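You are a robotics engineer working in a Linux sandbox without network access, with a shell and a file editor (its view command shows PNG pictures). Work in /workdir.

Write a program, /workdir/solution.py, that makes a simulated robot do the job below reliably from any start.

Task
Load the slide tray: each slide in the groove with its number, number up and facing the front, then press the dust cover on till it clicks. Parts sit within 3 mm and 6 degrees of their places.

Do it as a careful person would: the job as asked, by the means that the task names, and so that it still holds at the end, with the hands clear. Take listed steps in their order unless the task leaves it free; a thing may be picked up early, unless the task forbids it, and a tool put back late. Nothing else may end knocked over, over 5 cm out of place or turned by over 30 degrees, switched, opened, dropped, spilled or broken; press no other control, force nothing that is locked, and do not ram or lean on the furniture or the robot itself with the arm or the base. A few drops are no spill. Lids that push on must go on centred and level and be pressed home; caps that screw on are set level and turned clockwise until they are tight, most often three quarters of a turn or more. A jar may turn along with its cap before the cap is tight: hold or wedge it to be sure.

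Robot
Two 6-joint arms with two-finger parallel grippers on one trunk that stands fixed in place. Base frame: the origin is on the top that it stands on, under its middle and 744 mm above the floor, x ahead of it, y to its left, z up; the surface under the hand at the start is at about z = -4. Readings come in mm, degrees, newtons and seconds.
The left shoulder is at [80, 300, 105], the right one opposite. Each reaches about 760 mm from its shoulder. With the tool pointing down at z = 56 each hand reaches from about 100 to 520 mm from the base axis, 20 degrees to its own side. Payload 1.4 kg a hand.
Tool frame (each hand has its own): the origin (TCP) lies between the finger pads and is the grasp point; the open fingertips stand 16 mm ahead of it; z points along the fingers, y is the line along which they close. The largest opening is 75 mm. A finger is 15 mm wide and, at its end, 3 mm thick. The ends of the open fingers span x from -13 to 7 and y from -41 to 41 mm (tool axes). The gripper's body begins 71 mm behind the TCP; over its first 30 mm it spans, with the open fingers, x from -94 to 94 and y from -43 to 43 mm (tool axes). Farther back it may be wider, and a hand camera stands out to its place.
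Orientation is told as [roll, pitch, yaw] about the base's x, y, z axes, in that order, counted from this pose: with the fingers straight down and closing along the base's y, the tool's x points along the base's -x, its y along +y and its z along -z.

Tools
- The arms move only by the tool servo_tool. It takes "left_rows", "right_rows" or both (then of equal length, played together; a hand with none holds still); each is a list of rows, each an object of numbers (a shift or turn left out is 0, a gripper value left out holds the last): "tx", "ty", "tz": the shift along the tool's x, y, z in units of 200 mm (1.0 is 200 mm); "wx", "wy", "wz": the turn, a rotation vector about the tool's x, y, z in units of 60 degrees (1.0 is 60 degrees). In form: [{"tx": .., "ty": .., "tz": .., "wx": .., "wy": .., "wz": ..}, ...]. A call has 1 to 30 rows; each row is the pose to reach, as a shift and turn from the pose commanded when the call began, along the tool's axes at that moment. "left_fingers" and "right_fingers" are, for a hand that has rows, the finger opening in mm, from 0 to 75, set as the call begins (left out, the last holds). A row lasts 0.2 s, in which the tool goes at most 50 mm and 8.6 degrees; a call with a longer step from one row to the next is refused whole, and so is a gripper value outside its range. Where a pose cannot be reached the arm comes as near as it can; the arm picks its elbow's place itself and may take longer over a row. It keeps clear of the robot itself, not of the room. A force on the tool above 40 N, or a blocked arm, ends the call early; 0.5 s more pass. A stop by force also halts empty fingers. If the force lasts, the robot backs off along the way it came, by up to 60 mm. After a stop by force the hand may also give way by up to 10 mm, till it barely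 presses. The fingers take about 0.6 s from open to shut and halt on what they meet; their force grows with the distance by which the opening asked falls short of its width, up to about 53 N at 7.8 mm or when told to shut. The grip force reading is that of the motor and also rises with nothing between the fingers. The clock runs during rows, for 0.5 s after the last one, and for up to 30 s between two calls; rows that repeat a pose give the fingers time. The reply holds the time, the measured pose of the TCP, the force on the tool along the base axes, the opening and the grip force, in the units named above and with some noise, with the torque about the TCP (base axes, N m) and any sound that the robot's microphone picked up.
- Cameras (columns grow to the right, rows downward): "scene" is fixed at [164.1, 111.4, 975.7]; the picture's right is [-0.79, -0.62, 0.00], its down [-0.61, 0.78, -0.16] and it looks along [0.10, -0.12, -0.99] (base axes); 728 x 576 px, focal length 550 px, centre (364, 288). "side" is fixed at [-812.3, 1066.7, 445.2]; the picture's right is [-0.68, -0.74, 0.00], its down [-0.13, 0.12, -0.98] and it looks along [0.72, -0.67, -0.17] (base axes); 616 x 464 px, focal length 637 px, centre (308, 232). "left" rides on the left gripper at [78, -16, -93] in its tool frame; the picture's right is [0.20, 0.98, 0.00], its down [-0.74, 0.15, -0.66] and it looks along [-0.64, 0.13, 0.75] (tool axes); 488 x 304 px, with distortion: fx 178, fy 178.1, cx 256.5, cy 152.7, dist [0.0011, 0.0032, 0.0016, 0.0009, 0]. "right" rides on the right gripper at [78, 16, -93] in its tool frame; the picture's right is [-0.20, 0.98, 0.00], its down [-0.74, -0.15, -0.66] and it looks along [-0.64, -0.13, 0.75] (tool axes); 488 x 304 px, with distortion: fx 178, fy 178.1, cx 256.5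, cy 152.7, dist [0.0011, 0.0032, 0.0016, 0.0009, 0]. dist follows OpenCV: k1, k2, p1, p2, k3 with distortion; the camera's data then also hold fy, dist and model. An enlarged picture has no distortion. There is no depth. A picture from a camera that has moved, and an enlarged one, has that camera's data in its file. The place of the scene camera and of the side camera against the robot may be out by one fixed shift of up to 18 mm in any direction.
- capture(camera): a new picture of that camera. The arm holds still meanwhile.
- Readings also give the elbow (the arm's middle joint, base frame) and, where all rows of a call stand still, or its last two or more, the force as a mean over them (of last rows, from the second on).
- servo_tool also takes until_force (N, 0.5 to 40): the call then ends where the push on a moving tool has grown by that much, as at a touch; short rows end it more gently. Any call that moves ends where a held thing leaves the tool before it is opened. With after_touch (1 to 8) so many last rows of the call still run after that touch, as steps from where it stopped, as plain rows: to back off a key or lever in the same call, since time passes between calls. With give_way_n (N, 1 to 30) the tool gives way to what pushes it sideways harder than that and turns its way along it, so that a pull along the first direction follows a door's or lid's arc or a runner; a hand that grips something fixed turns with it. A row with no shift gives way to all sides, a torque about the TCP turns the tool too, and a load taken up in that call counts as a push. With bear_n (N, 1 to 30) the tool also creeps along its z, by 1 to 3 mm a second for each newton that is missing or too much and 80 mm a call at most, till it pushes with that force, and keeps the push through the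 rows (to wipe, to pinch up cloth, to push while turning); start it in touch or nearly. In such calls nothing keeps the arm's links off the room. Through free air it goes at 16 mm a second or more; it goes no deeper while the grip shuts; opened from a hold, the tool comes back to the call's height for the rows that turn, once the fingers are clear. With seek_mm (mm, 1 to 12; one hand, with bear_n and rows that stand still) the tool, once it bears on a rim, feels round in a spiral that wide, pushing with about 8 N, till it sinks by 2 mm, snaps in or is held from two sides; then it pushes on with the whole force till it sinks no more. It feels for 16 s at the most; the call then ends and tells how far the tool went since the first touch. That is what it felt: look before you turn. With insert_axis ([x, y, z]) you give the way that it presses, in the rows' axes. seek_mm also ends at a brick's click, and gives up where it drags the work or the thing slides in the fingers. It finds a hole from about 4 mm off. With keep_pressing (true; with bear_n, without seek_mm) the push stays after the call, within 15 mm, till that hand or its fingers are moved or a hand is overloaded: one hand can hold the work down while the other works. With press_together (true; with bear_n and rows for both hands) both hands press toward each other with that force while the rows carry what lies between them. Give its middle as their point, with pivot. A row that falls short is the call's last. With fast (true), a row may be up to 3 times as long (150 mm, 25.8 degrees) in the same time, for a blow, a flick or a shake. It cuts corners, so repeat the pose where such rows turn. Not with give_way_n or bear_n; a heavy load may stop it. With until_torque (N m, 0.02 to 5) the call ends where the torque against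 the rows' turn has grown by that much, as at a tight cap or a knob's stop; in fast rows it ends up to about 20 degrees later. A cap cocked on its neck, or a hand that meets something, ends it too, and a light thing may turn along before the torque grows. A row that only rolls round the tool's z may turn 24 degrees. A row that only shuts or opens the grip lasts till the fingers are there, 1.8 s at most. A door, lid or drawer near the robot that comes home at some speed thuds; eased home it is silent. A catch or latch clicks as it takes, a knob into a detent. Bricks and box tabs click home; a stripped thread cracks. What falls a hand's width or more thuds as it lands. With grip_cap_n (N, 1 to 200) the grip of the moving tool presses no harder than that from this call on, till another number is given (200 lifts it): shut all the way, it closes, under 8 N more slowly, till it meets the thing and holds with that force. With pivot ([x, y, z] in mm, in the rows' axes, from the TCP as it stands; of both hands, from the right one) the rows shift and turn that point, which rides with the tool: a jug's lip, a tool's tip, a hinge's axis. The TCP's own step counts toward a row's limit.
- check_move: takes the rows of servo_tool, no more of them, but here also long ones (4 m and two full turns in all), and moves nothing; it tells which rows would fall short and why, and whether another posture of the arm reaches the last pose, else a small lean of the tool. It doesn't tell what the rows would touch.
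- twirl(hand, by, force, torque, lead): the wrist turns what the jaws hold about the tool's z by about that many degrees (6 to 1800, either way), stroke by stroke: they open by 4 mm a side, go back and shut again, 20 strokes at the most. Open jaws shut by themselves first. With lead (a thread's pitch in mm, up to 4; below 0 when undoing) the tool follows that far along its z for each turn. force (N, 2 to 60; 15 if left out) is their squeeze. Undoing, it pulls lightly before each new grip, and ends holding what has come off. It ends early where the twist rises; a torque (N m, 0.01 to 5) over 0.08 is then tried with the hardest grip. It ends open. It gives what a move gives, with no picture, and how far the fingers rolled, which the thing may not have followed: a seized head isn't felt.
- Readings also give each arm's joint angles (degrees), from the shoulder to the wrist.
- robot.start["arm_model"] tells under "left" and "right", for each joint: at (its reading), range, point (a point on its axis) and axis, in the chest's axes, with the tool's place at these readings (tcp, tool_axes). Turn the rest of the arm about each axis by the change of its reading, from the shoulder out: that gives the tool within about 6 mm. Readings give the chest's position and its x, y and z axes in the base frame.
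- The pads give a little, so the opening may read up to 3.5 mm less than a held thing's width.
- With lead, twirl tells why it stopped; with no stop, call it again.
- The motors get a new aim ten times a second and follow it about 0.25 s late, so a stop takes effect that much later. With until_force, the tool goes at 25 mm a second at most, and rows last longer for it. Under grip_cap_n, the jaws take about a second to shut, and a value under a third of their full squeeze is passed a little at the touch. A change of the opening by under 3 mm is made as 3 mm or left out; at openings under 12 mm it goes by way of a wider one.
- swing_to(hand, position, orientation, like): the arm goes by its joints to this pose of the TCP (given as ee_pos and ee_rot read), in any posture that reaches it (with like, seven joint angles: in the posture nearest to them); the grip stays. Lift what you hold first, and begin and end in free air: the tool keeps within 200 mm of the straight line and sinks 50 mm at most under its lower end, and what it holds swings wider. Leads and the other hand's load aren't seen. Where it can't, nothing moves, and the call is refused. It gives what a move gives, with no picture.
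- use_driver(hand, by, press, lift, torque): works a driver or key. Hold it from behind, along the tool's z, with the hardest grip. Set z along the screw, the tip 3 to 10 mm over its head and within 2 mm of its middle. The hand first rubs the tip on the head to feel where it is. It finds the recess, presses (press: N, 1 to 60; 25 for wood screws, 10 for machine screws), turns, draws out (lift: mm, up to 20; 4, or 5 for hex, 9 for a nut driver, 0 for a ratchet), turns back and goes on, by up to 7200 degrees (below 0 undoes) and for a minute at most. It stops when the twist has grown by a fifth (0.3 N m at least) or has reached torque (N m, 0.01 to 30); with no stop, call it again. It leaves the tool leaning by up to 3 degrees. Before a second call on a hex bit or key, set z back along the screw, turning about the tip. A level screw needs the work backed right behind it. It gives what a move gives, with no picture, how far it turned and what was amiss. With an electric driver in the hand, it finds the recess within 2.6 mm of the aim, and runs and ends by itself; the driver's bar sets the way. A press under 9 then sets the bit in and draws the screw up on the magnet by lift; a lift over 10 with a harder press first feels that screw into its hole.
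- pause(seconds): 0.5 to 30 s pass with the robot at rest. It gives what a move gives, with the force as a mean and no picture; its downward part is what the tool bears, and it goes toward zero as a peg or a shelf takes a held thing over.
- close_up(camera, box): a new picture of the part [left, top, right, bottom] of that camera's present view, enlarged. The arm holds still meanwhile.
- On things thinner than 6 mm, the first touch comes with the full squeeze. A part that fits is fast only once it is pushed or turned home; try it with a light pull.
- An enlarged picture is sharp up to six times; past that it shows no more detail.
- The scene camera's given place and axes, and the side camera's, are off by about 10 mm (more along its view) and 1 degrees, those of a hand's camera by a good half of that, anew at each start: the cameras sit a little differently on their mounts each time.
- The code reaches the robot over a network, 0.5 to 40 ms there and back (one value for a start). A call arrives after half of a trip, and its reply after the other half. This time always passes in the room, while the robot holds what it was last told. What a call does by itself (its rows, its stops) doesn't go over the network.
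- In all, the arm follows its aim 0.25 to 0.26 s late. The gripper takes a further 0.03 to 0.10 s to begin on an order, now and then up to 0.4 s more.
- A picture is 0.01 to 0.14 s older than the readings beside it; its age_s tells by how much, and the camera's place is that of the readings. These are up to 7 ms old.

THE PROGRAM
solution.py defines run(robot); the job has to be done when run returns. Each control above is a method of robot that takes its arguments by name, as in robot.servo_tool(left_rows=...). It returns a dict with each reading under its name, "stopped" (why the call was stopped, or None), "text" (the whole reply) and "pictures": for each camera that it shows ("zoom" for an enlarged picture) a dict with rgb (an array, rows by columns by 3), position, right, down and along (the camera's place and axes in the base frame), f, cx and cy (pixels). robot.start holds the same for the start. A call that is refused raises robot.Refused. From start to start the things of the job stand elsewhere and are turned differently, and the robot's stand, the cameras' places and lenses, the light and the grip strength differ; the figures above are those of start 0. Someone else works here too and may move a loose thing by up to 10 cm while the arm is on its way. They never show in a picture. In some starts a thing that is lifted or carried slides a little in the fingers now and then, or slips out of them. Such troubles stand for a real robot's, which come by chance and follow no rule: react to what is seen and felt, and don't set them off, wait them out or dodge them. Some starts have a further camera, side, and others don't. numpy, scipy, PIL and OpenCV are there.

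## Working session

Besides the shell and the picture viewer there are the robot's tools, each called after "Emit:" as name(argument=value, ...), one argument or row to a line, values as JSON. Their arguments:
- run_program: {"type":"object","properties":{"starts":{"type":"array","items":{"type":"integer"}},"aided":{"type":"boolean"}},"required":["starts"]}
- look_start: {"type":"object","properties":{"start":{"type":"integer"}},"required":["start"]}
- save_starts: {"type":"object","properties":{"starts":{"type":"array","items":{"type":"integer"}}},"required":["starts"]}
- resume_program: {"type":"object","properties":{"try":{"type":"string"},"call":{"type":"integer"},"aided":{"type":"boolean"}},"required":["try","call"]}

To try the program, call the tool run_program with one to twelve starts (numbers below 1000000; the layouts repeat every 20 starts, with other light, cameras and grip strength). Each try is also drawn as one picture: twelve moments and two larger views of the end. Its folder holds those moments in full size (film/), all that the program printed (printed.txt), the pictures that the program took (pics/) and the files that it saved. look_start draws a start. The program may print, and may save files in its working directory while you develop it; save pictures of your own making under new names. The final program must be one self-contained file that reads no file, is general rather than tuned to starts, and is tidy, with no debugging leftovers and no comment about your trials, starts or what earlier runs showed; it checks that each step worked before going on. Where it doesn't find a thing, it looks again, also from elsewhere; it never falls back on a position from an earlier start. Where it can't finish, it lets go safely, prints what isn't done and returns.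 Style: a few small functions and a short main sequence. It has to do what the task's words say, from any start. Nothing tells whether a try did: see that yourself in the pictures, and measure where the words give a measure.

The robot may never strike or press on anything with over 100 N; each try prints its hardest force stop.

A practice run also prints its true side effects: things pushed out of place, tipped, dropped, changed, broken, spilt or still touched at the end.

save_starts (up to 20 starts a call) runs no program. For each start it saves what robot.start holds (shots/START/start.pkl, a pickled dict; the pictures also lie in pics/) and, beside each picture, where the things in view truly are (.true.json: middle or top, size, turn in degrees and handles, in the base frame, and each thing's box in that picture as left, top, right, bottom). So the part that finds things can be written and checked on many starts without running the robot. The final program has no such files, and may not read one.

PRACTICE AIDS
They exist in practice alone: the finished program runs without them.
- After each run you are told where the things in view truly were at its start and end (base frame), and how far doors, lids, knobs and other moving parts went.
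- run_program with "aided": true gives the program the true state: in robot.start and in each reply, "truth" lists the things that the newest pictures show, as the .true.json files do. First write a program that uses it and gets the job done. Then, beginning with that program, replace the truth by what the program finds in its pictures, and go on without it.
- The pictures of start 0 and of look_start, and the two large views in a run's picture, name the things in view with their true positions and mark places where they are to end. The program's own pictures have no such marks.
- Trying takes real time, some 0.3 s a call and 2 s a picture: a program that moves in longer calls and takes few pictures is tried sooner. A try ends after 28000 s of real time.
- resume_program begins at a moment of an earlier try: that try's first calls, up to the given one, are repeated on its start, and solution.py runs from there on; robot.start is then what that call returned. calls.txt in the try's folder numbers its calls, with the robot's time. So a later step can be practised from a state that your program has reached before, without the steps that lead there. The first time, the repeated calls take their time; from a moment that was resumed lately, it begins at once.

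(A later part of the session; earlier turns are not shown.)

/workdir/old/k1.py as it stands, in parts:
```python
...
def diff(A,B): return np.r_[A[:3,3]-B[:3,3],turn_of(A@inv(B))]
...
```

Emit:
run_program(
  starts=[65,66,67,68,69,70,71,72,73,74,75,76],
)

```text
start 65: the program ran to its end; ended at 660 s after 403 calls; force stops 0; side effects: none; picture: runs/030_start65/film.png
truly, at the start (base frame, mm): red slide middle [411.0, 274.0, 30.0], turned -84.0 degrees; yellow slide middle [281.0, -81.0, 30.0], turned -84.0 degrees; blue slide middle [336.0, 266.0, 30.0], turned -84.0 degrees; white slide middle [372.0, -233.0, 30.0], turned -84.0 degrees; green slide middle [297.0, -240.0, 30.0], turned -84.0 degrees; orange slide middle [344.0, 187.0, 30.0], turned -84.0 degrees; purple slide middle [355.0, -73.0, 30.0], turned -84.0 degrees; grey slide middle [419.0, 194.0, 30.0], turned -84.0 degrees; pink slide middle [364.0, -153.0, 30.0], turned -84.0 degrees; teal slide middle [328.0, 346.0, 30.0], turned -84.0 degrees; brown slide middle [289.0, -161.0, 30.0], turned -84.0 degrees; dust cover middle [443.0, -145.0, 33.0], turned 6.0 degrees; slide tray middle [322.0, 54.0, 20.0], turned -84.0 degrees; slide tray board middle [322.0, 54.0, 8.0], turned -84.0 degrees; slide tray leaflet middle [596.0, -9.0, 129.0], turned -86.0 degrees
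truly, at the end (base frame, mm): red slide middle [244.0, 45.0, 35.0], turned -84.0 degrees; yellow slide middle [259.0, 47.0, 35.0], turned -85.0 degrees; blue slide middle [275.0, 49.0, 35.0], turned -83.0 degrees; white slide middle [291.0, 51.0, 35.0], turned -84.0 degrees; green slide middle [307.0, 52.0, 35.0], turned -84.0 degrees; orange slide middle [323.0, 54.0, 35.0], turned -84.0 degrees; purple slide middle [339.0, 56.0, 35.0], turned -84.0 degrees; grey slide middle [355.0, 56.0, 35.0], turned -84.0 degrees; pink slide middle [371.0, 58.0, 35.0], turned -85.0 degrees; teal slide middle [387.0, 61.0, 35.0], turned -84.0 degrees; brown slide middle [403.0, 62.0, 35.0], turned -85.0 degrees; dust cover middle [323.0, 54.0, 55.0], turned 96.0 degrees; slide tray middle [323.0, 54.0, 20.0], turned -84.0 degrees; slide tray board middle [322.0, 54.0, 8.0], turned -84.0 degrees; slide tray leaflet middle [596.0, -9.0, 129.0], turned -86.0 degrees

start 66: the program ran to its end; ended at 668 s after 417 calls; force stops 0; side effects: none; picture: runs/030_start66/film.png
truly, at the start (base frame, mm): red slide middle [502.0, 239.0, 32.0], turned -92.0 degrees; yellow slide middle [325.0, -95.0, 32.0], turned -92.0 degrees; blue slide middle [427.0, 242.0, 32.0], turned -92.0 degrees; white slide middle [395.0, -257.0, 32.0], turned -92.0 degrees; green slide middle [320.0, -255.0, 32.0], turned -92.0 degrees; orange slide middle [424.0, 162.0, 32.0], turned -92.0 degrees; purple slide middle [400.0, -97.0, 32.0], turned -92.0 degrees; grey slide middle [499.0, 159.0, 32.0], turned -92.0 degrees; pink slide middle [398.0, -177.0, 32.0], turned -92.0 degrees; teal slide middle [430.0, 322.0, 32.0], turned -92.0 degrees; brown slide middle [323.0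, -175.0, 32.0], turned -92.0 degrees; dust cover middle [478.0, -180.0, 35.0], turned -2.0 degrees; slide tray middle [385.0, 33.0, 22.0], turned -92.0 degrees; slide tray board middle [385.0, 33.0, 10.0], turned -92.0 degrees; slatted basket middle [353.0, -316.0, -201.0], turned -92.0 degrees; slide tray leaflet middle [645.0, 22.0, 131.0], turned -92.0 degrees
truly, at the end (base frame, mm): red slide middle [305.0, 35.0, 37.0], turned -92.0 degrees; yellow slide middle [321.0, 35.0, 37.0], turned -92.0 degrees; blue slide middle [337.0, 34.0, 37.0], turned -92.0 degrees; white slide middle [353.0, 34.0, 37.0], turned -92.0 degrees; green slide middle [369.0, 34.0, 37.0], turned -92.0 degrees; orange slide middle [384.0, 33.0, 37.0], turned -92.0 degrees; purple slide middle [401.0, 32.0, 37.0], turned -92.0 degrees; grey slide middle [417.0, 32.0, 37.0], turned -92.0 degrees; pink slide middle [433.0, 31.0, 37.0], turned -92.0 degrees; teal slide middle [449.0, 31.0, 37.0], turned -92.0 degrees; brown slide middle [465.0, 30.0, 37.0], turned -92.0 degrees; dust cover middle [384.0, 33.0, 57.0], turned 88.0 degrees; slide tray middle [384.0, 33.0, 22.0], turned -92.0 degrees; slide tray board middle [385.0, 33.0, 10.0], turned -92.0 degrees; slatted basket middle [353.0, -316.0, -201.0], turned -92.0 degrees; thick washer middle [248.0, -322.0, -228.0], turned -92.0 degrees

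start 67: the program ran to its end; ended at 598 s after 377 calls; force stops 0; side effects: none; picture: runs/030_start67/film.png
truly, at the start (base frame, mm): red slide middle [477.0, 197.0, 26.0], turned -92.0 degrees; yellow slide middle [297.0, -135.0, 26.0], turned -92.0 degrees; blue slide middle [402.0, 200.0, 26.0], turned -92.0 degrees; white slide middle [366.0, -299.0, 26.0], turned -92.0 degrees; green slide middle [291.0, -295.0, 26.0], turned -92.0 degrees; orange slide middle [398.0, 120.0, 26.0], turned -92.0 degrees; purple slide middle [372.0, -139.0, 26.0], turned -92.0 degrees; grey slide middle [473.0, 117.0, 26.0], turned -92.0 degrees; pink slide middle [369.0, -219.0, 26.0], turned -92.0 degrees; teal slide middle [405.0, 280.0, 26.0], turned -92.0 degrees; brown slide middle [294.0, -215.0, 26.0], turned -92.0 degrees; dust cover middle [449.0, -222.0, 29.0], turned -2.0 degrees; slide tray middle [358.0, -8.0, 17.0], turned -92.0 degrees; slide tray board middle [358.0, -8.0, 4.0], turned -92.0 degrees; slide tray leaflet middle [632.0, -13.0, 126.0], turned -93.0 degrees
truly, at the end (base frame, mm): red slide middle [278.0, -6.0, 31.0], turned -92.0 degrees; yellow slide middle [295.0, -5.0, 31.0], turned -92.0 degrees; blue slide middle [310.0, -7.0, 31.0], turned -92.0 degrees; white slide middle [326.0, -7.0, 31.0], turned -92.0 degrees; green slide middle [342.0, -8.0, 31.0], turned -92.0 degrees; orange slide middle [358.0, -8.0, 31.0], turned -92.0 degrees; purple slide middle [374.0, -9.0, 31.0], turned -92.0 degrees; grey slide middle [390.0, -9.0, 31.0], turned -92.0 degrees; pink slide middle [406.0, -9.0, 31.0], turned -92.0 degrees; teal slide middle [422.0, -10.0, 31.0], turned -92.0 degrees; brown slide middle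 [438.0, -11.0, 31.0], turned -92.0 degrees; dust cover middle [358.0, -8.0, 52.0], turned 88.0 degrees; slide tray middle [358.0, -8.0, 17.0], turned -92.0 degrees; slide tray board middle [358.0, -8.0, 4.0], turned -92.0 degrees

start 68: the program ran to its end; ended at 607 s after 381 calls; force stops 0; side effects: none; picture: runs/030_start68/film.png
truly, at the start (base frame, mm): red slide middle [462.0, 226.0, 26.0], turned -84.0 degrees; yellow slide middle [334.0, -129.0, 26.0], turned -84.0 degrees; blue slide middle [387.0, 218.0, 26.0], turned -84.0 degrees; white slide middle [425.0, -281.0, 26.0], turned -84.0 degrees; green slide middle [351.0, -288.0, 26.0], turned -84.0 degrees; orange slide middle [396.0, 139.0, 26.0], turned -84.0 degrees; purple slide middle [408.0, -121.0, 26.0], turned -84.0 degrees; grey slide middle [470.0, 147.0, 26.0], turned -84.0 degrees; pink slide middle [417.0, -201.0, 26.0], turned -84.0 degrees; teal slide middle [379.0, 298.0, 26.0], turned -84.0 degrees; brown slide middle [342.0, -209.0, 26.0], turned -84.0 degrees; dust cover middle [496.0, -193.0, 29.0], turned 6.0 degrees; slide tray middle [375.0, 6.0, 17.0], turned -84.0 degrees; slide tray board middle [375.0, 6.0, 4.0], turned -84.0 degrees; slide tray leaflet middle [649.0, 32.0, 126.0], turned -84.0 degrees
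truly, at the end (base frame, mm): red slide middle [295.0, -3.0, 31.0], turned -84.0 degrees; yellow slide middle [311.0, -1.0, 31.0], turned -84.0 degrees; blue slide middle [327.0, 1.0, 31.0], turned -84.0 degrees; white slide middle [342.0, 1.0, 31.0], turned -84.0 degrees; green slide middle [359.0, 4.0, 31.0], turned -84.0 degrees; orange slide middle [374.0, 5.0, 31.0], turned -84.0 degrees; purple slide middle [390.0, 6.0, 31.0], turned -84.0 degrees; grey slide middle [406.0, 8.0, 31.0], turned -84.0 degrees; pink slide middle [422.0, 11.0, 31.0], turned -84.0 degrees; teal slide middle [439.0, 12.0, 31.0], turned -84.0 degrees; brown slide middle [454.0, 14.0, 31.0], turned -84.0 degrees; dust cover middle [374.0, 5.0, 51.0], turned 96.0 degrees; slide tray middle [374.0, 5.0, 17.0], turned -84.0 degrees; slide tray board middle [375.0, 6.0, 4.0], turned -84.0 degrees

start 69: the program ran to its end; ended at 656 s after 409 calls; force stops 0; side effects: none; picture: runs/030_start69/film.png
truly, at the start (base frame, mm): red slide middle [478.0, 185.0, 27.0], turned -95.0 degrees; yellow slide middle [283.0, -140.0, 27.0], turned -95.0 degrees; blue slide middle [403.0, 191.0, 27.0], turned -95.0 degrees; white slide middle [344.0, -306.0, 27.0], turned -95.0 degrees; green slide middle [269.0, -299.0, 27.0], turned -95.0 degrees; orange slide middle [396.0, 111.0, 27.0], turned -95.0 degrees; purple slide middle [358.0, -146.0, 27.0], turned -95.0 degrees; grey slide middle [471.0, 105.0, 27.0], turned -95.0 degrees; pink slide middle [351.0, -226.0, 27.0], turned -95.0 degrees; teal slide middle [410.0, 271.0, 27.0], turned -95.0 degrees; brown slide middle [276.0, -219.0, 27.0], turned -95.0 degrees; dust cover middle [431.0, -233.0,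 30.0], turned -5.0 degrees; slide tray middle [350.0, -15.0, 17.0], turned -95.0 degrees; slide tray board middle [350.0, -15.0, 5.0], turned -95.0 degrees; slide tray leaflet middle [623.0, -71.0, 126.0], turned -94.0 degrees
truly, at the end (base frame, mm): red slide middle [270.0, -8.0, 32.0], turned -95.0 degrees; yellow slide middle [286.0, -10.0, 32.0], turned -95.0 degrees; blue slide middle [301.0, -11.0, 32.0], turned -95.0 degrees; white slide middle [317.0, -12.0, 32.0], turned -95.0 degrees; green slide middle [334.0, -14.0, 32.0], turned -95.0 degrees; orange slide middle [349.0, -15.0, 32.0], turned -95.0 degrees; purple slide middle [365.0, -17.0, 32.0], turned -95.0 degrees; grey slide middle [381.0, -18.0, 32.0], turned -95.0 degrees; pink slide middle [397.0, -20.0, 32.0], turned -95.0 degrees; teal slide middle [413.0, -21.0, 32.0], turned -95.0 degrees; brown slide middle [429.0, -23.0, 32.0], turned -95.0 degrees; dust cover middle [349.0, -16.0, 52.0], turned 85.0 degrees; slide tray middle [349.0, -16.0, 17.0], turned -95.0 degrees; slide tray board middle [350.0, -15.0, 5.0], turned -95.0 degrees; slide tray leaflet middle [623.0, -71.0, 126.0], turned -94.0 degrees

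start 70: the program ran to its end; ended at 606 s after 382 calls; force stops 0; side effects: none; picture: runs/030_start70/film.png
truly, at the start (base frame, mm): red slide middle [435.0, 232.0, 26.0], turned -87.0 degrees; yellow slide middle [291.0, -117.0, 26.0], turned -87.0 degrees; blue slide middle [361.0, 227.0, 26.0], turned -87.0 degrees; white slide middle [375.0, -273.0, 26.0], turned -87.0 degrees; green slide middle [300.0, -277.0, 26.0], turned -87.0 degrees; orange slide middle [365.0, 148.0, 26.0], turned -87.0 degrees; purple slide middle [366.0, -113.0, 26.0], turned -87.0 degrees; grey slide middle [440.0, 152.0, 26.0], turned -87.0 degrees; pink slide middle [371.0, -193.0, 26.0], turned -87.0 degrees; teal slide middle [356.0, 307.0, 26.0], turned -87.0 degrees; brown slide middle [296.0, -197.0, 26.0], turned -87.0 degrees; dust cover middle [450.0, -188.0, 29.0], turned 3.0 degrees; slide tray middle [338.0, 16.0, 17.0], turned -87.0 degrees; slide tray board middle [338.0, 16.0, 4.0], turned -87.0 degrees; slide tray leaflet middle [603.0, 25.0, 126.0], turned -88.0 degrees
truly, at the end (base frame, mm): red slide middle [259.0, 11.0, 31.0], turned -86.0 degrees; yellow slide middle [274.0, 11.0, 31.0], turned -86.0 degrees; blue slide middle [290.0, 13.0, 31.0], turned -86.0 degrees; white slide middle [306.0, 13.0, 31.0], turned -86.0 degrees; green slide middle [323.0, 15.0, 31.0], turned -86.0 degrees; orange slide middle [338.0, 15.0, 31.0], turned -85.0 degrees; purple slide middle [354.0, 17.0, 31.0], turned -86.0 degrees; grey slide middle [370.0, 18.0, 31.0], turned -86.0 degrees; pink slide middle [386.0, 18.0, 31.0], turned -86.0 degrees; teal slide middle [402.0, 19.0, 31.0], turned -86.0 degrees; brown slide middle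 [418.0, 21.0, 31.0], turned -86.0 degrees; dust cover middle [338.0, 16.0, 51.0], turned 94.0 degrees; slide tray middle [338.0, 16.0, 17.0], turned -86.0 degrees; slide tray board middle [338.0, 16.0, 4.0], turned -87.0 degrees; slide tray leaflet middle [603.0, 25.0, 126.0], turned -88.0 degrees

start 71: the program ran to its end; ended at 599 s after 382 calls; force stops 0; side effects: none; picture: runs/030_start71/film.png
truly, at the start (base frame, mm): red slide middle [444.0, 231.0, 31.0], turned -95.0 degrees; yellow slide middle [251.0, -94.0, 31.0], turned -95.0 degrees; blue slide middle [369.0, 238.0, 31.0], turned -95.0 degrees; white slide middle [312.0, -259.0, 31.0], turned -95.0 degrees; green slide middle [238.0, -253.0, 31.0], turned -95.0 degrees; orange slide middle [363.0, 158.0, 31.0], turned -95.0 degrees; purple slide middle [326.0, -100.0, 31.0], turned -95.0 degrees; grey slide middle [437.0, 151.0, 31.0], turned -95.0 degrees; pink slide middle [319.0, -180.0, 31.0], turned -95.0 degrees; teal slide middle [376.0, 317.0, 31.0], turned -95.0 degrees; brown slide middle [244.0, -173.0, 31.0], turned -95.0 degrees; dust cover middle [399.0, -186.0, 34.0], turned -5.0 degrees; slide tray middle [317.0, 31.0, 21.0], turned -95.0 degrees; slide tray board middle [317.0, 31.0, 9.0], turned -95.0 degrees; slide tray leaflet middle [578.0, -42.0, 131.0], turned -95.0 degrees
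truly, at the end (base frame, mm): red slide middle [237.0, 38.0, 36.0], turned -95.0 degrees; yellow slide middle [253.0, 36.0, 36.0], turned -95.0 degrees; blue slide middle [269.0, 35.0, 36.0], turned -94.0 degrees; white slide middle [285.0, 34.0, 36.0], turned -95.0 degrees; green slide middle [301.0, 32.0, 36.0], turned -95.0 degrees; orange slide middle [317.0, 31.0, 36.0], turned -95.0 degrees; purple slide middle [333.0, 29.0, 36.0], turned -95.0 degrees; grey slide middle [348.0, 28.0, 36.0], turned -95.0 degrees; pink slide middle [364.0, 27.0, 36.0], turned -95.0 degrees; teal slide middle [381.0, 26.0, 36.0], turned -95.0 degrees; brown slide middle [396.0, 25.0, 36.0], turned -95.0 degrees; dust cover middle [317.0, 31.0, 56.0], turned 85.0 degrees; slide tray middle [317.0, 31.0, 21.0], turned -95.0 degrees; slide tray board middle [317.0, 31.0, 9.0], turned -95.0 degrees; slide tray leaflet middle [578.0, -42.0, 131.0], turned -95.0 degrees

start 72: the program ran to its end; ended at 626 s after 393 calls; force stops 0; side effects: none; picture: runs/030_start72/film.png
truly, at the start (base frame, mm): red slide middle [513.0, 197.0, 25.0], turned -95.0 degrees; yellow slide middle [319.0, -128.0, 25.0], turned -95.0 degrees; blue slide middle [438.0, 203.0, 25.0], turned -95.0 degrees; white slide middle [380.0, -294.0, 25.0], turned -95.0 degrees; green slide middle [305.0, -287.0, 25.0], turned -95.0 degrees; orange slide middle [431.0, 123.0, 25.0], turned -95.0 degrees; purple slide middle [394.0, -134.0, 25.0], turned -95.0 degrees; grey slide middle [506.0, 117.0, 25.0], turned -95.0 degrees; pink slide middle [387.0, -214.0, 25.0], turned -95.0 degrees; teal slide middle [445.0, 283.0, 25.0], turned -95.0 degrees; brown slide middle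 [312.0, -208.0, 25.0], turned -95.0 degrees; dust cover middle [467.0, -221.0, 28.0], turned -5.0 degrees; slide tray middle [385.0, -3.0, 15.0], turned -95.0 degrees; slide tray board middle [385.0, -3.0, 3.0], turned -95.0 degrees; slide tray leaflet middle [657.0, -55.0, 124.0], turned -95.0 degrees
truly, at the end (base frame, mm): red slide middle [305.0, 3.0, 30.0], turned -95.0 degrees; yellow slide middle [321.0, 2.0, 30.0], turned -95.0 degrees; blue slide middle [337.0, 0.0, 30.0], turned -94.0 degrees; white slide middle [353.0, -1.0, 30.0], turned -95.0 degrees; green slide middle [369.0, -2.0, 30.0], turned -95.0 degrees; orange slide middle [385.0, -3.0, 30.0], turned -94.0 degrees; purple slide middle [401.0, -5.0, 30.0], turned -95.0 degrees; grey slide middle [417.0, -6.0, 30.0], turned -95.0 degrees; pink slide middle [433.0, -7.0, 30.0], turned -95.0 degrees; teal slide middle [449.0, -8.0, 30.0], turned -94.0 degrees; brown slide middle [465.0, -10.0, 30.0], turned -95.0 degrees; dust cover middle [385.0, -3.0, 50.0], turned 86.0 degrees; slide tray middle [385.0, -3.0, 15.0], turned -95.0 degrees; slide tray board middle [385.0, -3.0, 3.0], turned -95.0 degrees

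start 73: the program ran to its end; ended at 616 s after 390 calls; force stops 0; side effects: none; picture: runs/030_start73/film.png
truly, at the start (base frame, mm): red slide middle [422.0, 110.0, 28.0], turned -91.0 degrees; yellow slide middle [252.0, -228.0, 28.0], turned -91.0 degrees; blue slide middle [347.0, 111.0, 28.0], turned -91.0 degrees; white slide middle [325.0, -389.0, 28.0], turned -91.0 degrees; green slide middle [250.0, -388.0, 28.0], turned -91.0 degrees; orange slide middle [346.0, 31.0, 28.0], turned -91.0 degrees; purple slide middle [327.0, -229.0, 28.0], turned -91.0 degrees; grey slide middle [421.0, 30.0, 28.0], turned -91.0 degrees; pink slide middle [326.0, -309.0, 28.0], turned -91.0 degrees; teal slide middle [348.0, 191.0, 28.0], turned -91.0 degrees; brown slide middle [251.0, -308.0, 28.0], turned -91.0 degrees; dust cover middle [406.0, -310.0, 31.0], turned -1.0 degrees; slide tray middle [309.0, -98.0, 18.0], turned -91.0 degrees; slide tray board middle [309.0, -98.0, 6.0], turned -91.0 degrees; slide tray leaflet middle [573.0, -78.0, 127.0], turned -91.0 degrees; spare pump board middle [532.0, -101.0, -241.0], turned -91.0 degrees
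truly, at the end (base frame, mm): red slide middle [229.0, -98.0, 33.0], turned -91.0 degrees; yellow slide middle [245.0, -98.0, 33.0], turned -91.0 degrees; blue slide middle [260.0, -98.0, 33.0], turned -90.0 degrees; white slide middle [276.0, -98.0, 33.0], turned -91.0 degrees; green slide middle [293.0, -99.0, 33.0], turned -91.0 degrees; orange slide middle [308.0, -99.0, 33.0], turned -90.0 degrees; purple slide middle [325.0, -99.0, 33.0], turned -91.0 degrees; grey slide middle [340.0, -99.0, 33.0], turned -90.0 degrees; pink slide middle [356.0, -100.0, 33.0], turned -91.0 degrees; teal slide middle [372.0, -100.0, 33.0], turned -90.0 degrees; brown slide middle [389.0, -100.0, 33.0], turned -91.0 degrees; dust cover middle [308.0, -99.0, 53.0], turned 89.0 degrees; slide tray middle [308.0, -99.0, 18.0], turned -91.0 degrees; slide tray board middle [309.0, -98.0, 6.0], turned -91.0 degrees; slide tray leaflet middle [573.0, -78.0, 127.0], turned -91.0 degrees

start 74: the program ran to its end; ended at 647 s after 409 calls; force stops 0; side effects: none; picture: runs/030_start74/film.png
truly, at the start (base frame, mm): red slide middle [454.0, 206.0, 32.0], turned -96.0 degrees; yellow slide middle [256.0, -116.0, 32.0], turned -96.0 degrees; blue slide middle [379.0, 214.0, 32.0], turned -96.0 degrees; white slide middle [315.0, -283.0, 32.0], turned -96.0 degrees; green slide middle [240.0, -275.0, 32.0], turned -96.0 degrees; orange slide middle [371.0, 134.0, 32.0], turned -96.0 degrees; purple slide middle [331.0, -123.0, 32.0], turned -96.0 degrees; grey slide middle [446.0, 127.0, 32.0], turned -96.0 degrees; pink slide middle [323.0, -203.0, 32.0], turned -96.0 degrees; teal slide middle [387.0, 293.0, 32.0], turned -96.0 degrees; brown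 slide middle [248.0, -196.0, 32.0], turned -96.0 degrees; dust cover middle [402.0, -211.0, 35.0], turned -6.0 degrees; slide tray middle [324.0, 8.0, 22.0], turned -96.0 degrees; slide tray board middle [324.0, 8.0, 10.0], turned -96.0 degrees; slide tray leaflet middle [593.0, -7.0, 131.0], turned -96.0 degrees
truly, at the end (base frame, mm): red slide middle [244.0, 16.0, 37.0], turned -95.0 degrees; yellow slide middle [260.0, 14.0, 37.0], turned -96.0 degrees; blue slide middle [276.0, 12.0, 37.0], turned -96.0 degrees; white slide middle [292.0, 11.0, 37.0], turned -96.0 degrees; green slide middle [308.0, 9.0, 37.0], turned -95.0 degrees; orange slide middle [323.0, 8.0, 37.0], turned -95.0 degrees; purple slide middle [339.0, 6.0, 37.0], turned -95.0 degrees; grey slide middle [355.0, 4.0, 37.0], turned -95.0 degrees; pink slide middle [371.0, 3.0, 37.0], turned -96.0 degrees; teal slide middle [387.0, 2.0, 37.0], turned -95.0 degrees; brown slide middle [403.0, 0.0, 37.0], turned -95.0 degrees; dust cover middle [323.0, 8.0, 57.0], turned 85.0 degrees; slide tray middle [323.0, 8.0, 22.0], turned -95.0 degrees; slide tray board middle [324.0, 8.0, 10.0], turned -96.0 degrees; slide tray leaflet middle [593.0, -7.0, 131.0], turned -96.0 degrees

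start 75: the program ran to its end; ended at 615 s after 384 calls; force stops 0; side effects: none; picture: runs/030_start75/film.png
truly, at the start (base frame, mm): red slide middle [459.0, 200.0, 31.0], turned -89.0 degrees; yellow slide middle [300.0, -143.0, 31.0], turned -89.0 degrees; blue slide middle [384.0, 198.0, 31.0], turned -89.0 degrees; white slide middle [377.0, -302.0, 31.0], turned -89.0 degrees; green slide middle [302.0, -303.0, 31.0], turned -89.0 degrees; orange slide middle [386.0, 118.0, 31.0], turned -89.0 degrees; purple slide middle [375.0, -142.0, 31.0], turned -89.0 degrees; grey slide middle [461.0, 120.0, 31.0], turned -89.0 degrees; pink slide middle [376.0, -222.0, 31.0], turned -89.0 degrees; teal slide middle [383.0, 278.0, 31.0], turned -89.0 degrees; brown slide middle [301.0, -223.0, 31.0], turned -89.0 degrees; dust cover middle [456.0, -221.0, 34.0], turned 1.0 degrees; slide tray middle [353.0, -12.0, 21.0], turned -89.0 degrees; slide tray board middle [353.0, -12.0, 9.0], turned -89.0 degrees; slide tray leaflet middle [626.0, 47.0, 130.0], turned -90.0 degrees
truly, at the end (base frame, mm): red slide middle [273.0, -15.0, 36.0], turned -89.0 degrees; yellow slide middle [289.0, -14.0, 36.0], turned -89.0 degrees; blue slide middle [305.0, -14.0, 36.0], turned -89.0 degrees; white slide middle [321.0, -13.0, 36.0], turned -89.0 degrees; green slide middle [337.0, -13.0, 36.0], turned -89.0 degrees; orange slide middle [353.0, -13.0, 36.0], turned -89.0 degrees; purple slide middle [369.0, -13.0, 36.0], turned -89.0 degrees; grey slide middle [385.0, -13.0, 36.0], turned -89.0 degrees; pink slide middle [401.0, -12.0, 36.0], turned -89.0 degrees; teal slide middle [417.0, -12.0, 36.0], turned -89.0 degrees; brown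 slide middle [433.0, -11.0, 36.0], turned -89.0 degrees; dust cover middle [353.0, -13.0, 56.0], turned 92.0 degrees; slide tray middle [353.0, -13.0, 21.0], turned -89.0 degrees; slide tray board middle [353.0, -12.0, 9.0], turned -89.0 degrees

start 76: the program ran to its end; ended at 604 s after 381 calls; force stops 0; side effects: none; picture: runs/030_start76/film.png
truly, at the start (base frame, mm): red slide middle [457.0, 164.0, 30.0], turned -86.0 degrees; yellow slide middle [314.0, -186.0, 30.0], turned -86.0 degrees; blue slide middle [382.0, 159.0, 30.0], turned -86.0 degrees; white slide middle [399.0, -341.0, 30.0], turned -86.0 degrees; green slide middle [324.0, -345.0, 30.0], turned -86.0 degrees; orange slide middle [387.0, 80.0, 30.0], turned -86.0 degrees; purple slide middle [389.0, -181.0, 30.0], turned -86.0 degrees; grey slide middle [462.0, 84.0, 30.0], turned -86.0 degrees; pink slide middle [394.0, -261.0, 30.0], turned -86.0 degrees; teal slide middle [377.0, 239.0, 30.0], turned -86.0 degrees; brown slide middle [319.0, -266.0, 30.0], turned -86.0 degrees; dust cover middle [474.0, -256.0, 33.0], turned 4.0 degrees; slide tray middle [361.0, -52.0, 21.0], turned -86.0 degrees; slide tray board middle [361.0, -52.0, 8.0], turned -86.0 degrees; slide tray leaflet middle [629.0, -33.0, 130.0], turned -89.0 degrees
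truly, at the end (base frame, mm): red slide middle [280.0, -58.0, 35.0], turned -86.0 degrees; yellow slide middle [296.0, -57.0, 35.0], turned -87.0 degrees; blue slide middle [312.0, -56.0, 35.0], turned -86.0 degrees; white slide middle [328.0, -55.0, 35.0], turned -87.0 degrees; green slide middle [344.0, -53.0, 35.0], turned -86.0 degrees; orange slide middle [360.0, -53.0, 35.0], turned -86.0 degrees; purple slide middle [376.0, -51.0, 35.0], turned -86.0 degrees; grey slide middle [392.0, -51.0, 35.0], turned -86.0 degrees; pink slide middle [408.0, -49.0, 35.0], turned -87.0 degrees; teal slide middle [424.0, -48.0, 35.0], turned -86.0 degrees; brown slide middle [440.0, -47.0, 35.0], turned -86.0 degrees; dust cover middle [360.0, -53.0, 55.0], turned 94.0 degrees; slide tray middle [360.0, -53.0, 21.0], turned -86.0 degrees; slide tray board middle [361.0, -52.0, 8.0], turned -86.0 degrees
```

```bash
cd /workdir && ls runs/030_start65 | head; head -5 runs/030_start65/calls.txt | cut -c1-250; tail -14 runs/030_start65/calls.txt | cut -c1-250; for s in $(seq 65 76); do echo "$s printed: $(cat runs/030_start$s/printed.txt | head -3 | cut -c1-200)"; done
```

```text
calls.txt
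film
film.png
pics
printed.txt
solution.py
1 0.1 s capture
2 0.1 s capture
3 0.2 s capture
4 1.2 s close_up
5 1.4 s close_up
390 636.3 s close_up
391 640.8 s servo_tool
392 640.9 s close_up
393 642.8 s servo_tool
394 644.6 s servo_tool
395 646.1 s servo_tool
396 647.7 s servo_tool
397 649.3 s servo_tool
398 651.4 s servo_tool
399 653.2 s servo_tool
400 654.2 s servo_tool
401 655.1 s servo_tool
402 656.5 s servo_tool
403 660.1 s servo_tool
65 printed: 
66 printed: 
67 printed: 
68 printed: 
69 printed: 
70 printed: 
71 printed: 
72 printed: 
73 printed: 
74 printed: 
75 printed: 
76 printed: 
```

View /workdir/runs/030_start66/film.png

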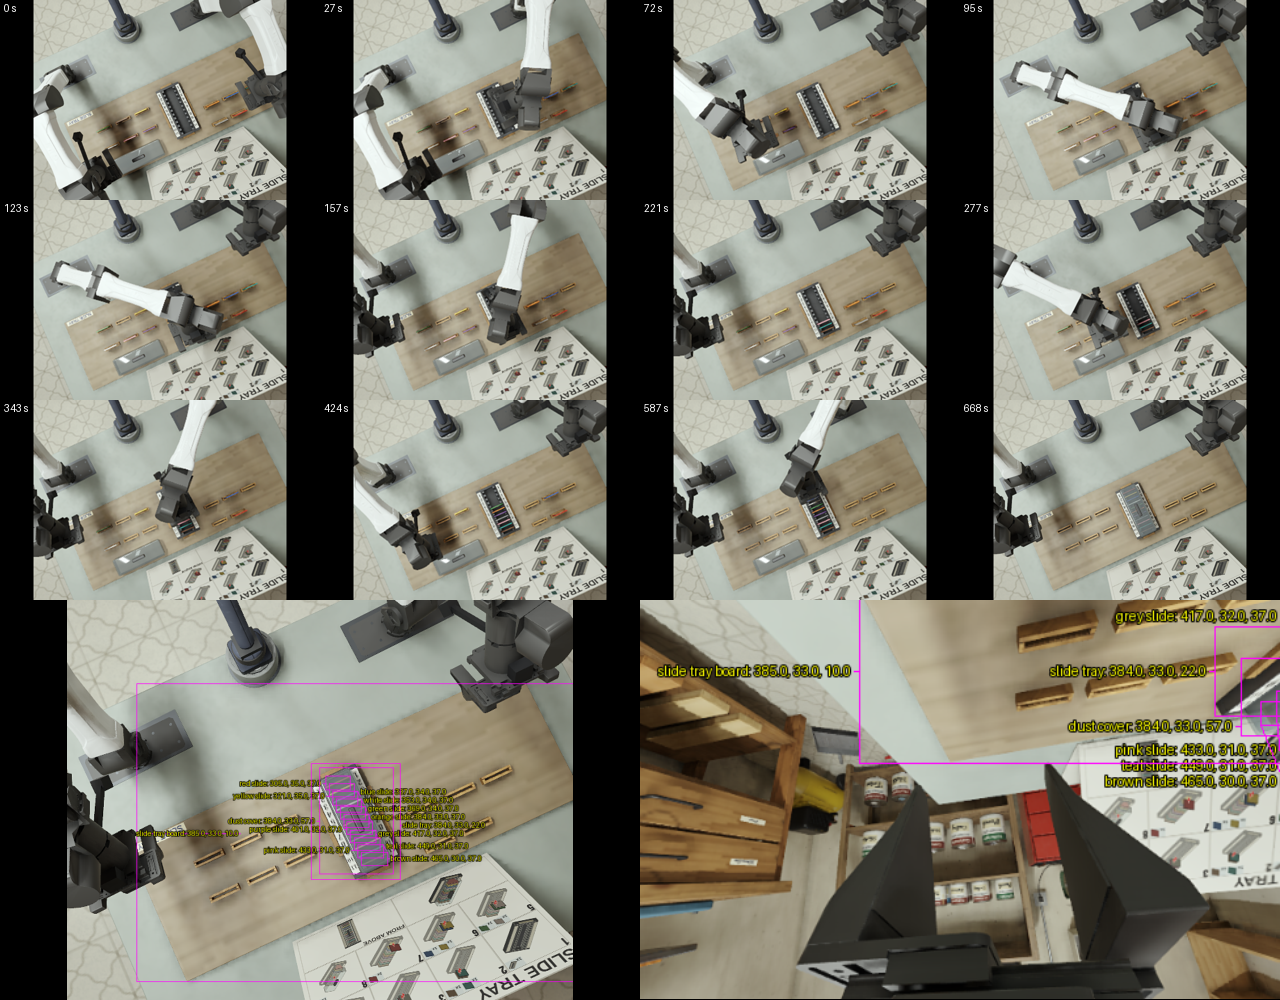

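```bash
cd /workdir && ls runs/030_start66/pics | sed -n '1,8p;100,106p'; python3 - <<'E'
import json,glob
f=sorted(glob.glob('runs/030_start66/pics/*.json'))[60]
print(f,open(f).read()[:600])
E
```

```text
000_left.json
000_left.png
000_right.json
000_right.png
000_scene.json
000_scene.png
000_side.json
000_side.png
077_zoom.png
085_zoom.json
085_zoom.png
087_zoom.json
087_zoom.png
095_zoom.json
095_zoom.png
runs/030_start66/pics/125_zoom.json {"position": [307.0, 315.6, 95.0], "right": [-0.101, 0.9919, -0.0779], "down": [0.2953, 0.1047, 0.9496], "along": [0.95, 0.0729, -0.3036], "f": 676.1, "cx": 263.2, "cy": 238.5, "age_s": 0.052}
```

```bash
cd /workdir && python3 - <<'E'
import json,glob,os,numpy as np
for s in range(65,77):
    d=f'runs/030_start{s}'
    calls=[l.split() for l in open(d+'/calls.txt')]
    seq=''.join({'capture':'P','close_up':'z','servo_tool':'.','check_move':'|'}.get(c[3],'?') for c in calls)
    idx=[i for i,c in enumerate(seq) if c=='|' and seq[i-1]!='|']
    print(s,len(glob.glob(d+'/pics/*.png')),'picks',len(idx),'first',idx[0],'seg',np.diff(idx+[len(seq)]).tolist())
E
```

```text
65 138 picks 12 first 71 seg [26, 26, 21, 26, 24, 24, 24, 26, 24, 24, 26, 61]
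66 149 picks 11 first 71 seg [30, 28, 26, 30, 24, 30, 30, 28, 28, 26, 66]
67 130 picks 11 first 73 seg [24, 24, 24, 26, 24, 24, 26, 24, 24, 24, 60]
68 132 picks 11 first 71 seg [24, 26, 24, 24, 24, 28, 24, 24, 24, 24, 64]
69 145 picks 11 first 71 seg [24, 26, 24, 28, 24, 30, 31, 26, 36, 30, 59]
70 132 picks 11 first 71 seg [24, 26, 26, 32, 24, 24, 24, 26, 24, 24, 57]
71 131 picks 11 first 77 seg [24, 24, 26, 26, 26, 24, 24, 26, 24, 24, 57]
72 135 picks 11 first 71 seg [24, 24, 24, 24, 26, 30, 28, 24, 24, 24, 70]
73 135 picks 11 first 72 seg [27, 24, 26, 28, 26, 24, 24, 24, 30, 24, 61]
74 145 picks 11 first 73 seg [26, 26, 24, 24, 24, 26, 35, 24, 24, 26, 77]
75 132 picks 11 first 71 seg [26, 28, 24, 24, 30, 24, 24, 26, 24, 24, 59]
76 132 picks 11 first 71 seg [26, 24, 26, 30, 24, 26, 24, 26, 24, 24, 56]
```

```bash
cd /workdir && cat > mont_fin.py <<'E'
import sys,glob,os,cv2,numpy as np
out=sys.argv[1]; rows=[]
for spec in sys.argv[2:]:
    s,a,b=map(int,spec.split(':'))
    t=[]
    for f in sorted(glob.glob(f'runs/030_start{s}/pics/*_zoom.png')):
        n=int(os.path.basename(f)[:3])
        if a<=n<=b:
            im=cv2.imread(f); k=min(230/im.shape[1],170/im.shape[0]); im=cv2.resize(im,None,fx=k,fy=k,interpolation=cv2.INTER_AREA)
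            c=np.zeros((172,232,3),np.uint8); c[:im.shape[0],:im.shape[1]]=im
            cv2.putText(c,f'{s}:{n}',(3,14),0,.5,(0,255,255),2); t.append(c)
    while len(t)%7: t.append(np.zeros((172,232,3),np.uint8))
    rows+=[np.hstack(t[i:i+7]) for i in range(0,len(t),7)]
cv2.imwrite(out,np.vstack(rows))
E
python3 mont_fin.py fin_a.png 65:118:168 69:278:320; python3 mont_fin.py fin_b.png 74:345:409 72:335:393
```

```text
(no output)
```

View /workdir/fin_a.png

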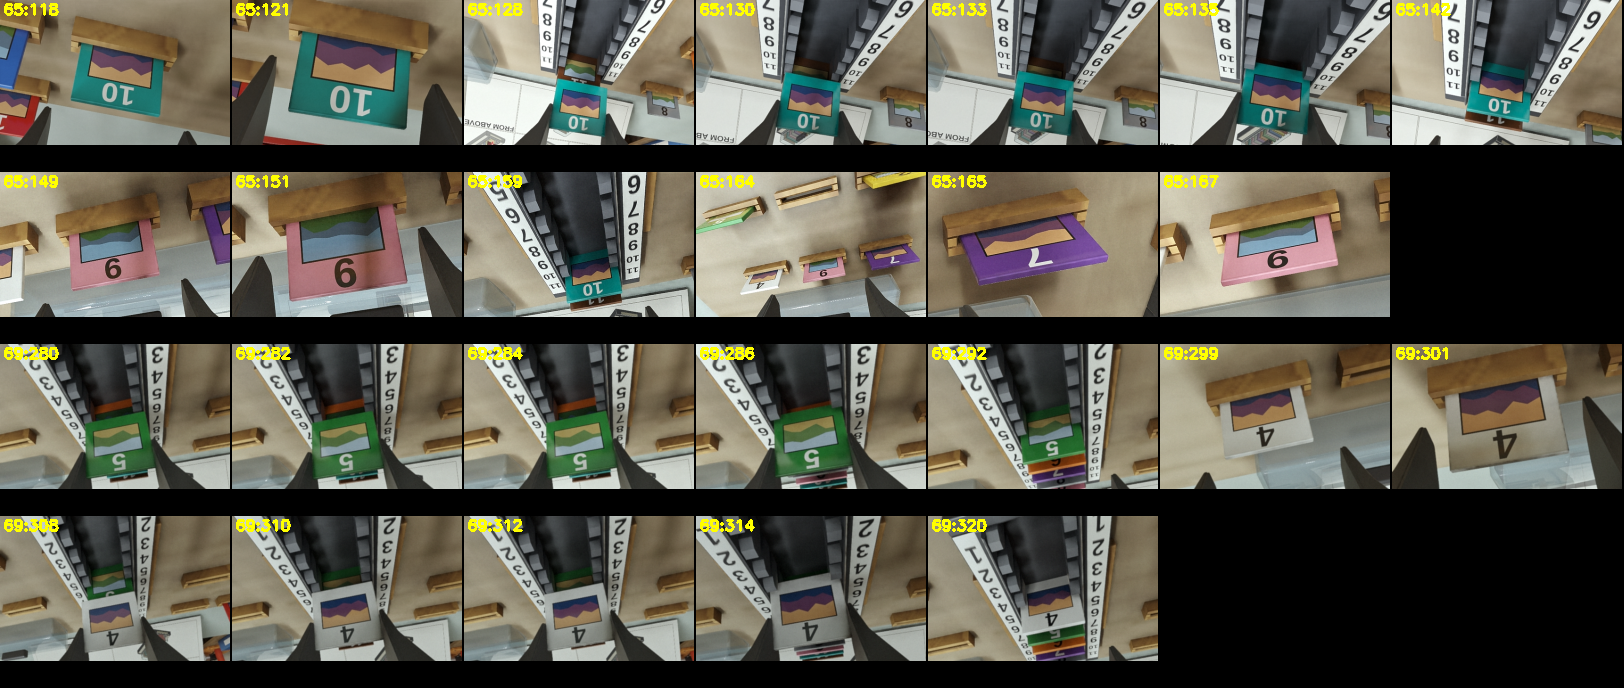

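View /workdir/fin_b.png

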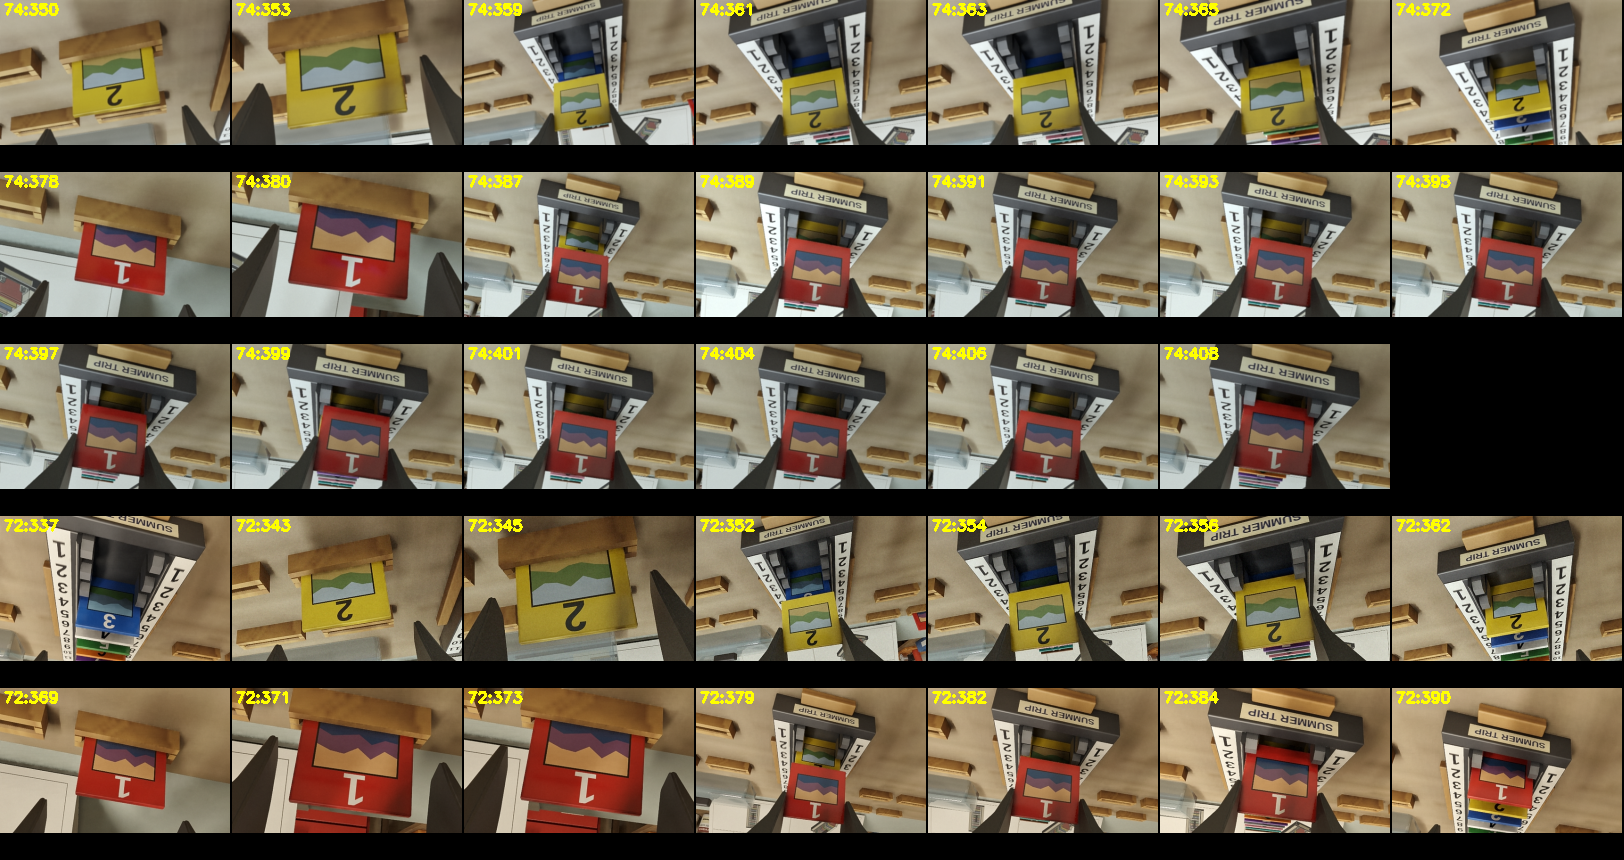

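```bash
cd /workdir && sed -n '97,108p;123,146p' runs/030_start65/calls.txt | tr '\n' ';'; echo; python3 - <<'E'
for s in range(65,77):
    calls=[l.split() for l in open(f'runs/030_start{s}/calls.txt')]
    seq=''.join({'capture':'P','close_up':'z','servo_tool':'.','check_move':'|'}.get(c[3],'?') for c in calls)
    print(s,seq[seq.rindex('|'):])
E
python3 - <<'E'
import glob,os,cv2,numpy as np
t=[]
for s in range(65,77):
    f=sorted(glob.glob(f'/workdir/runs/030_start{s}/film/*'))
    if s==65: print([os.path.basename(x) for x in f])
E
cmp solution.py runs/030_start65/solution.py && echo same
```

```text
97 125.8 s servo_tool;98 125.8 s check_move;99 129.4 s servo_tool;100 129.4 s close_up;101 133.7 s servo_tool;102 133.8 s close_up;103 136.4 s servo_tool;104 138.0 s servo_tool;105 139.6 s servo_tool;106 142.1 s servo_tool;107 145.5 s servo_tool;108 145.6 s close_up;123 170.6 s servo_tool;124 170.6 s check_move;125 174.2 s servo_tool;126 174.2 s close_up;127 178.5 s servo_tool;128 178.5 s close_up;129 181.2 s servo_tool;130 182.7 s servo_tool;131 185.3 s servo_tool;132 187.3 s servo_tool;133 188.2 s servo_tool;134 190.4 s servo_tool;135 190.4 s close_up;136 191.8 s servo_tool;137 195.0 s servo_tool;138 199.3 s servo_tool;139 199.3 s close_up;140 208.5 s close_up;141 208.7 s close_up;142 210.1 s servo_tool;143 212.1 s servo_tool;144 214.0 s servo_tool;145 214.1 s check_move;146 217.6 s servo_tool;
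65 |.z.z.....z.z.z.....z...z...z.z.z..z..z..z.z.z.z.z...........
66 |.z.z.z.....z.z.z.z.....z...z...z.z.z.z..z..z..z.z.z.z............
67 |.z.z.z.....z.z.z.....z...z...z.z.z..z..z..z.z.z.z..........
68 |.z.z.....z.z.z.z.....z...z...z.z.z..z..z..z.z.z.z.z.z..........
69 |.z.z.....z.z.z.....z...z...z.z.z..z..z..z.z.z.z...........
70 |.z.z.....z.z.z.....z...z...z.z.z..z..z..z.z.z...........
71 |.z.z.....z.z.z.....z...z...z.z.z..z..z..z.z.z...........
72 |.z.z.z.....z.z.z.....z...z...z.z...z...z.z.z..z..z..z.z.z............
73 |.z.z.....z.z.z.....z...z...z.z.z..z..z..z.z.z.z.z...........
74 |.z.z.....z.z.z.z.z.z.z.z.z.z.z.....z...z...z.z.z.z.z..z..z..z.z.z...........
75 |.z.z.....z.z.z.....z...z...z.z.z..z..z..z.z.z.............
76 |.z.z.....z.z.z.....z...z...z.z.z..z..z..z.z.z..........
['00_0s.png', '01_22s.png', '02_48s.png', '03_92s.png', '04_119s.png', '05_153s.png', '06_192s.png', '07_250s.png', '08_314s.png', '09_436s.png', '10_538s.png', '11_660s.png']
same
```

```bash
cd /workdir && python3 mont_fin.py fin_c.png 72:391:470 74:416:490
```

```text
(no output)
```

View /workdir/fin_c.png

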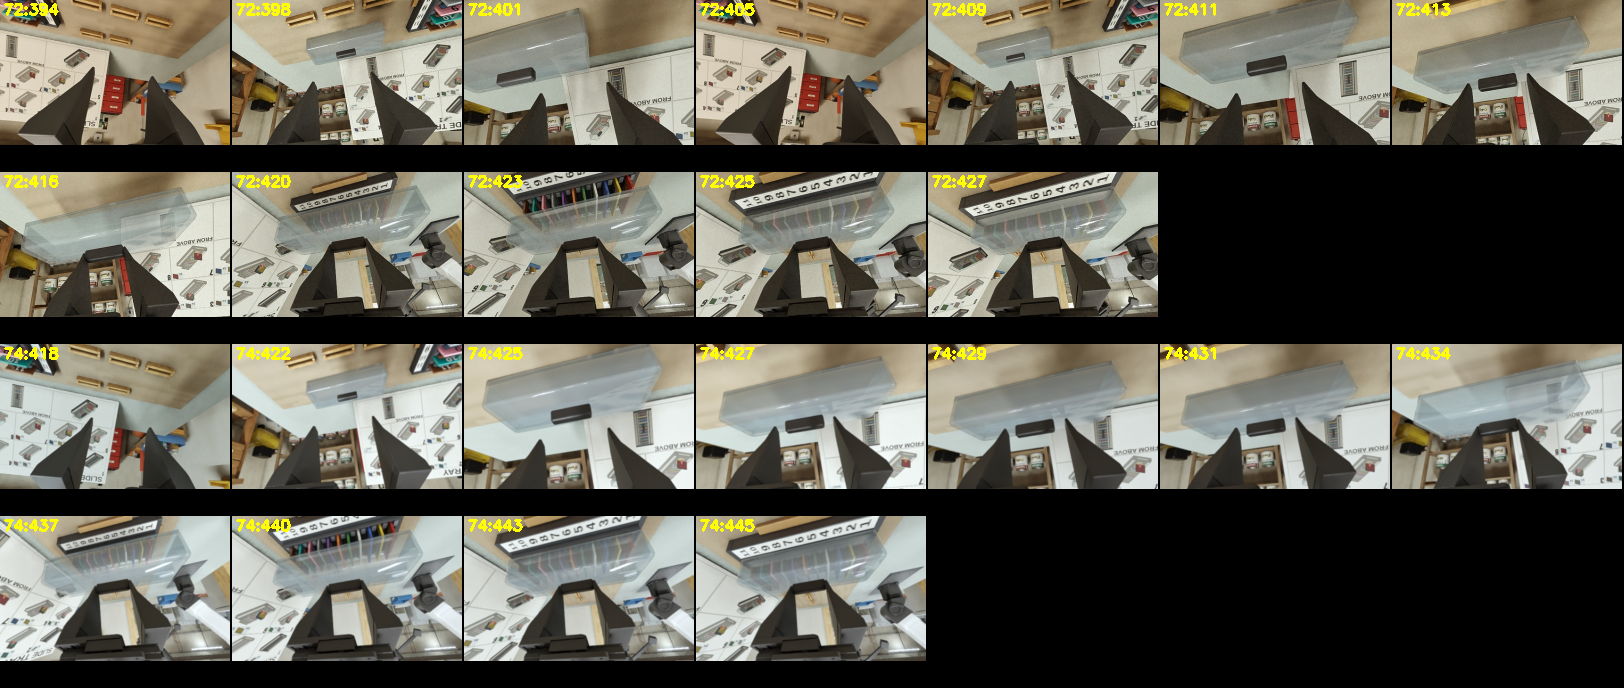

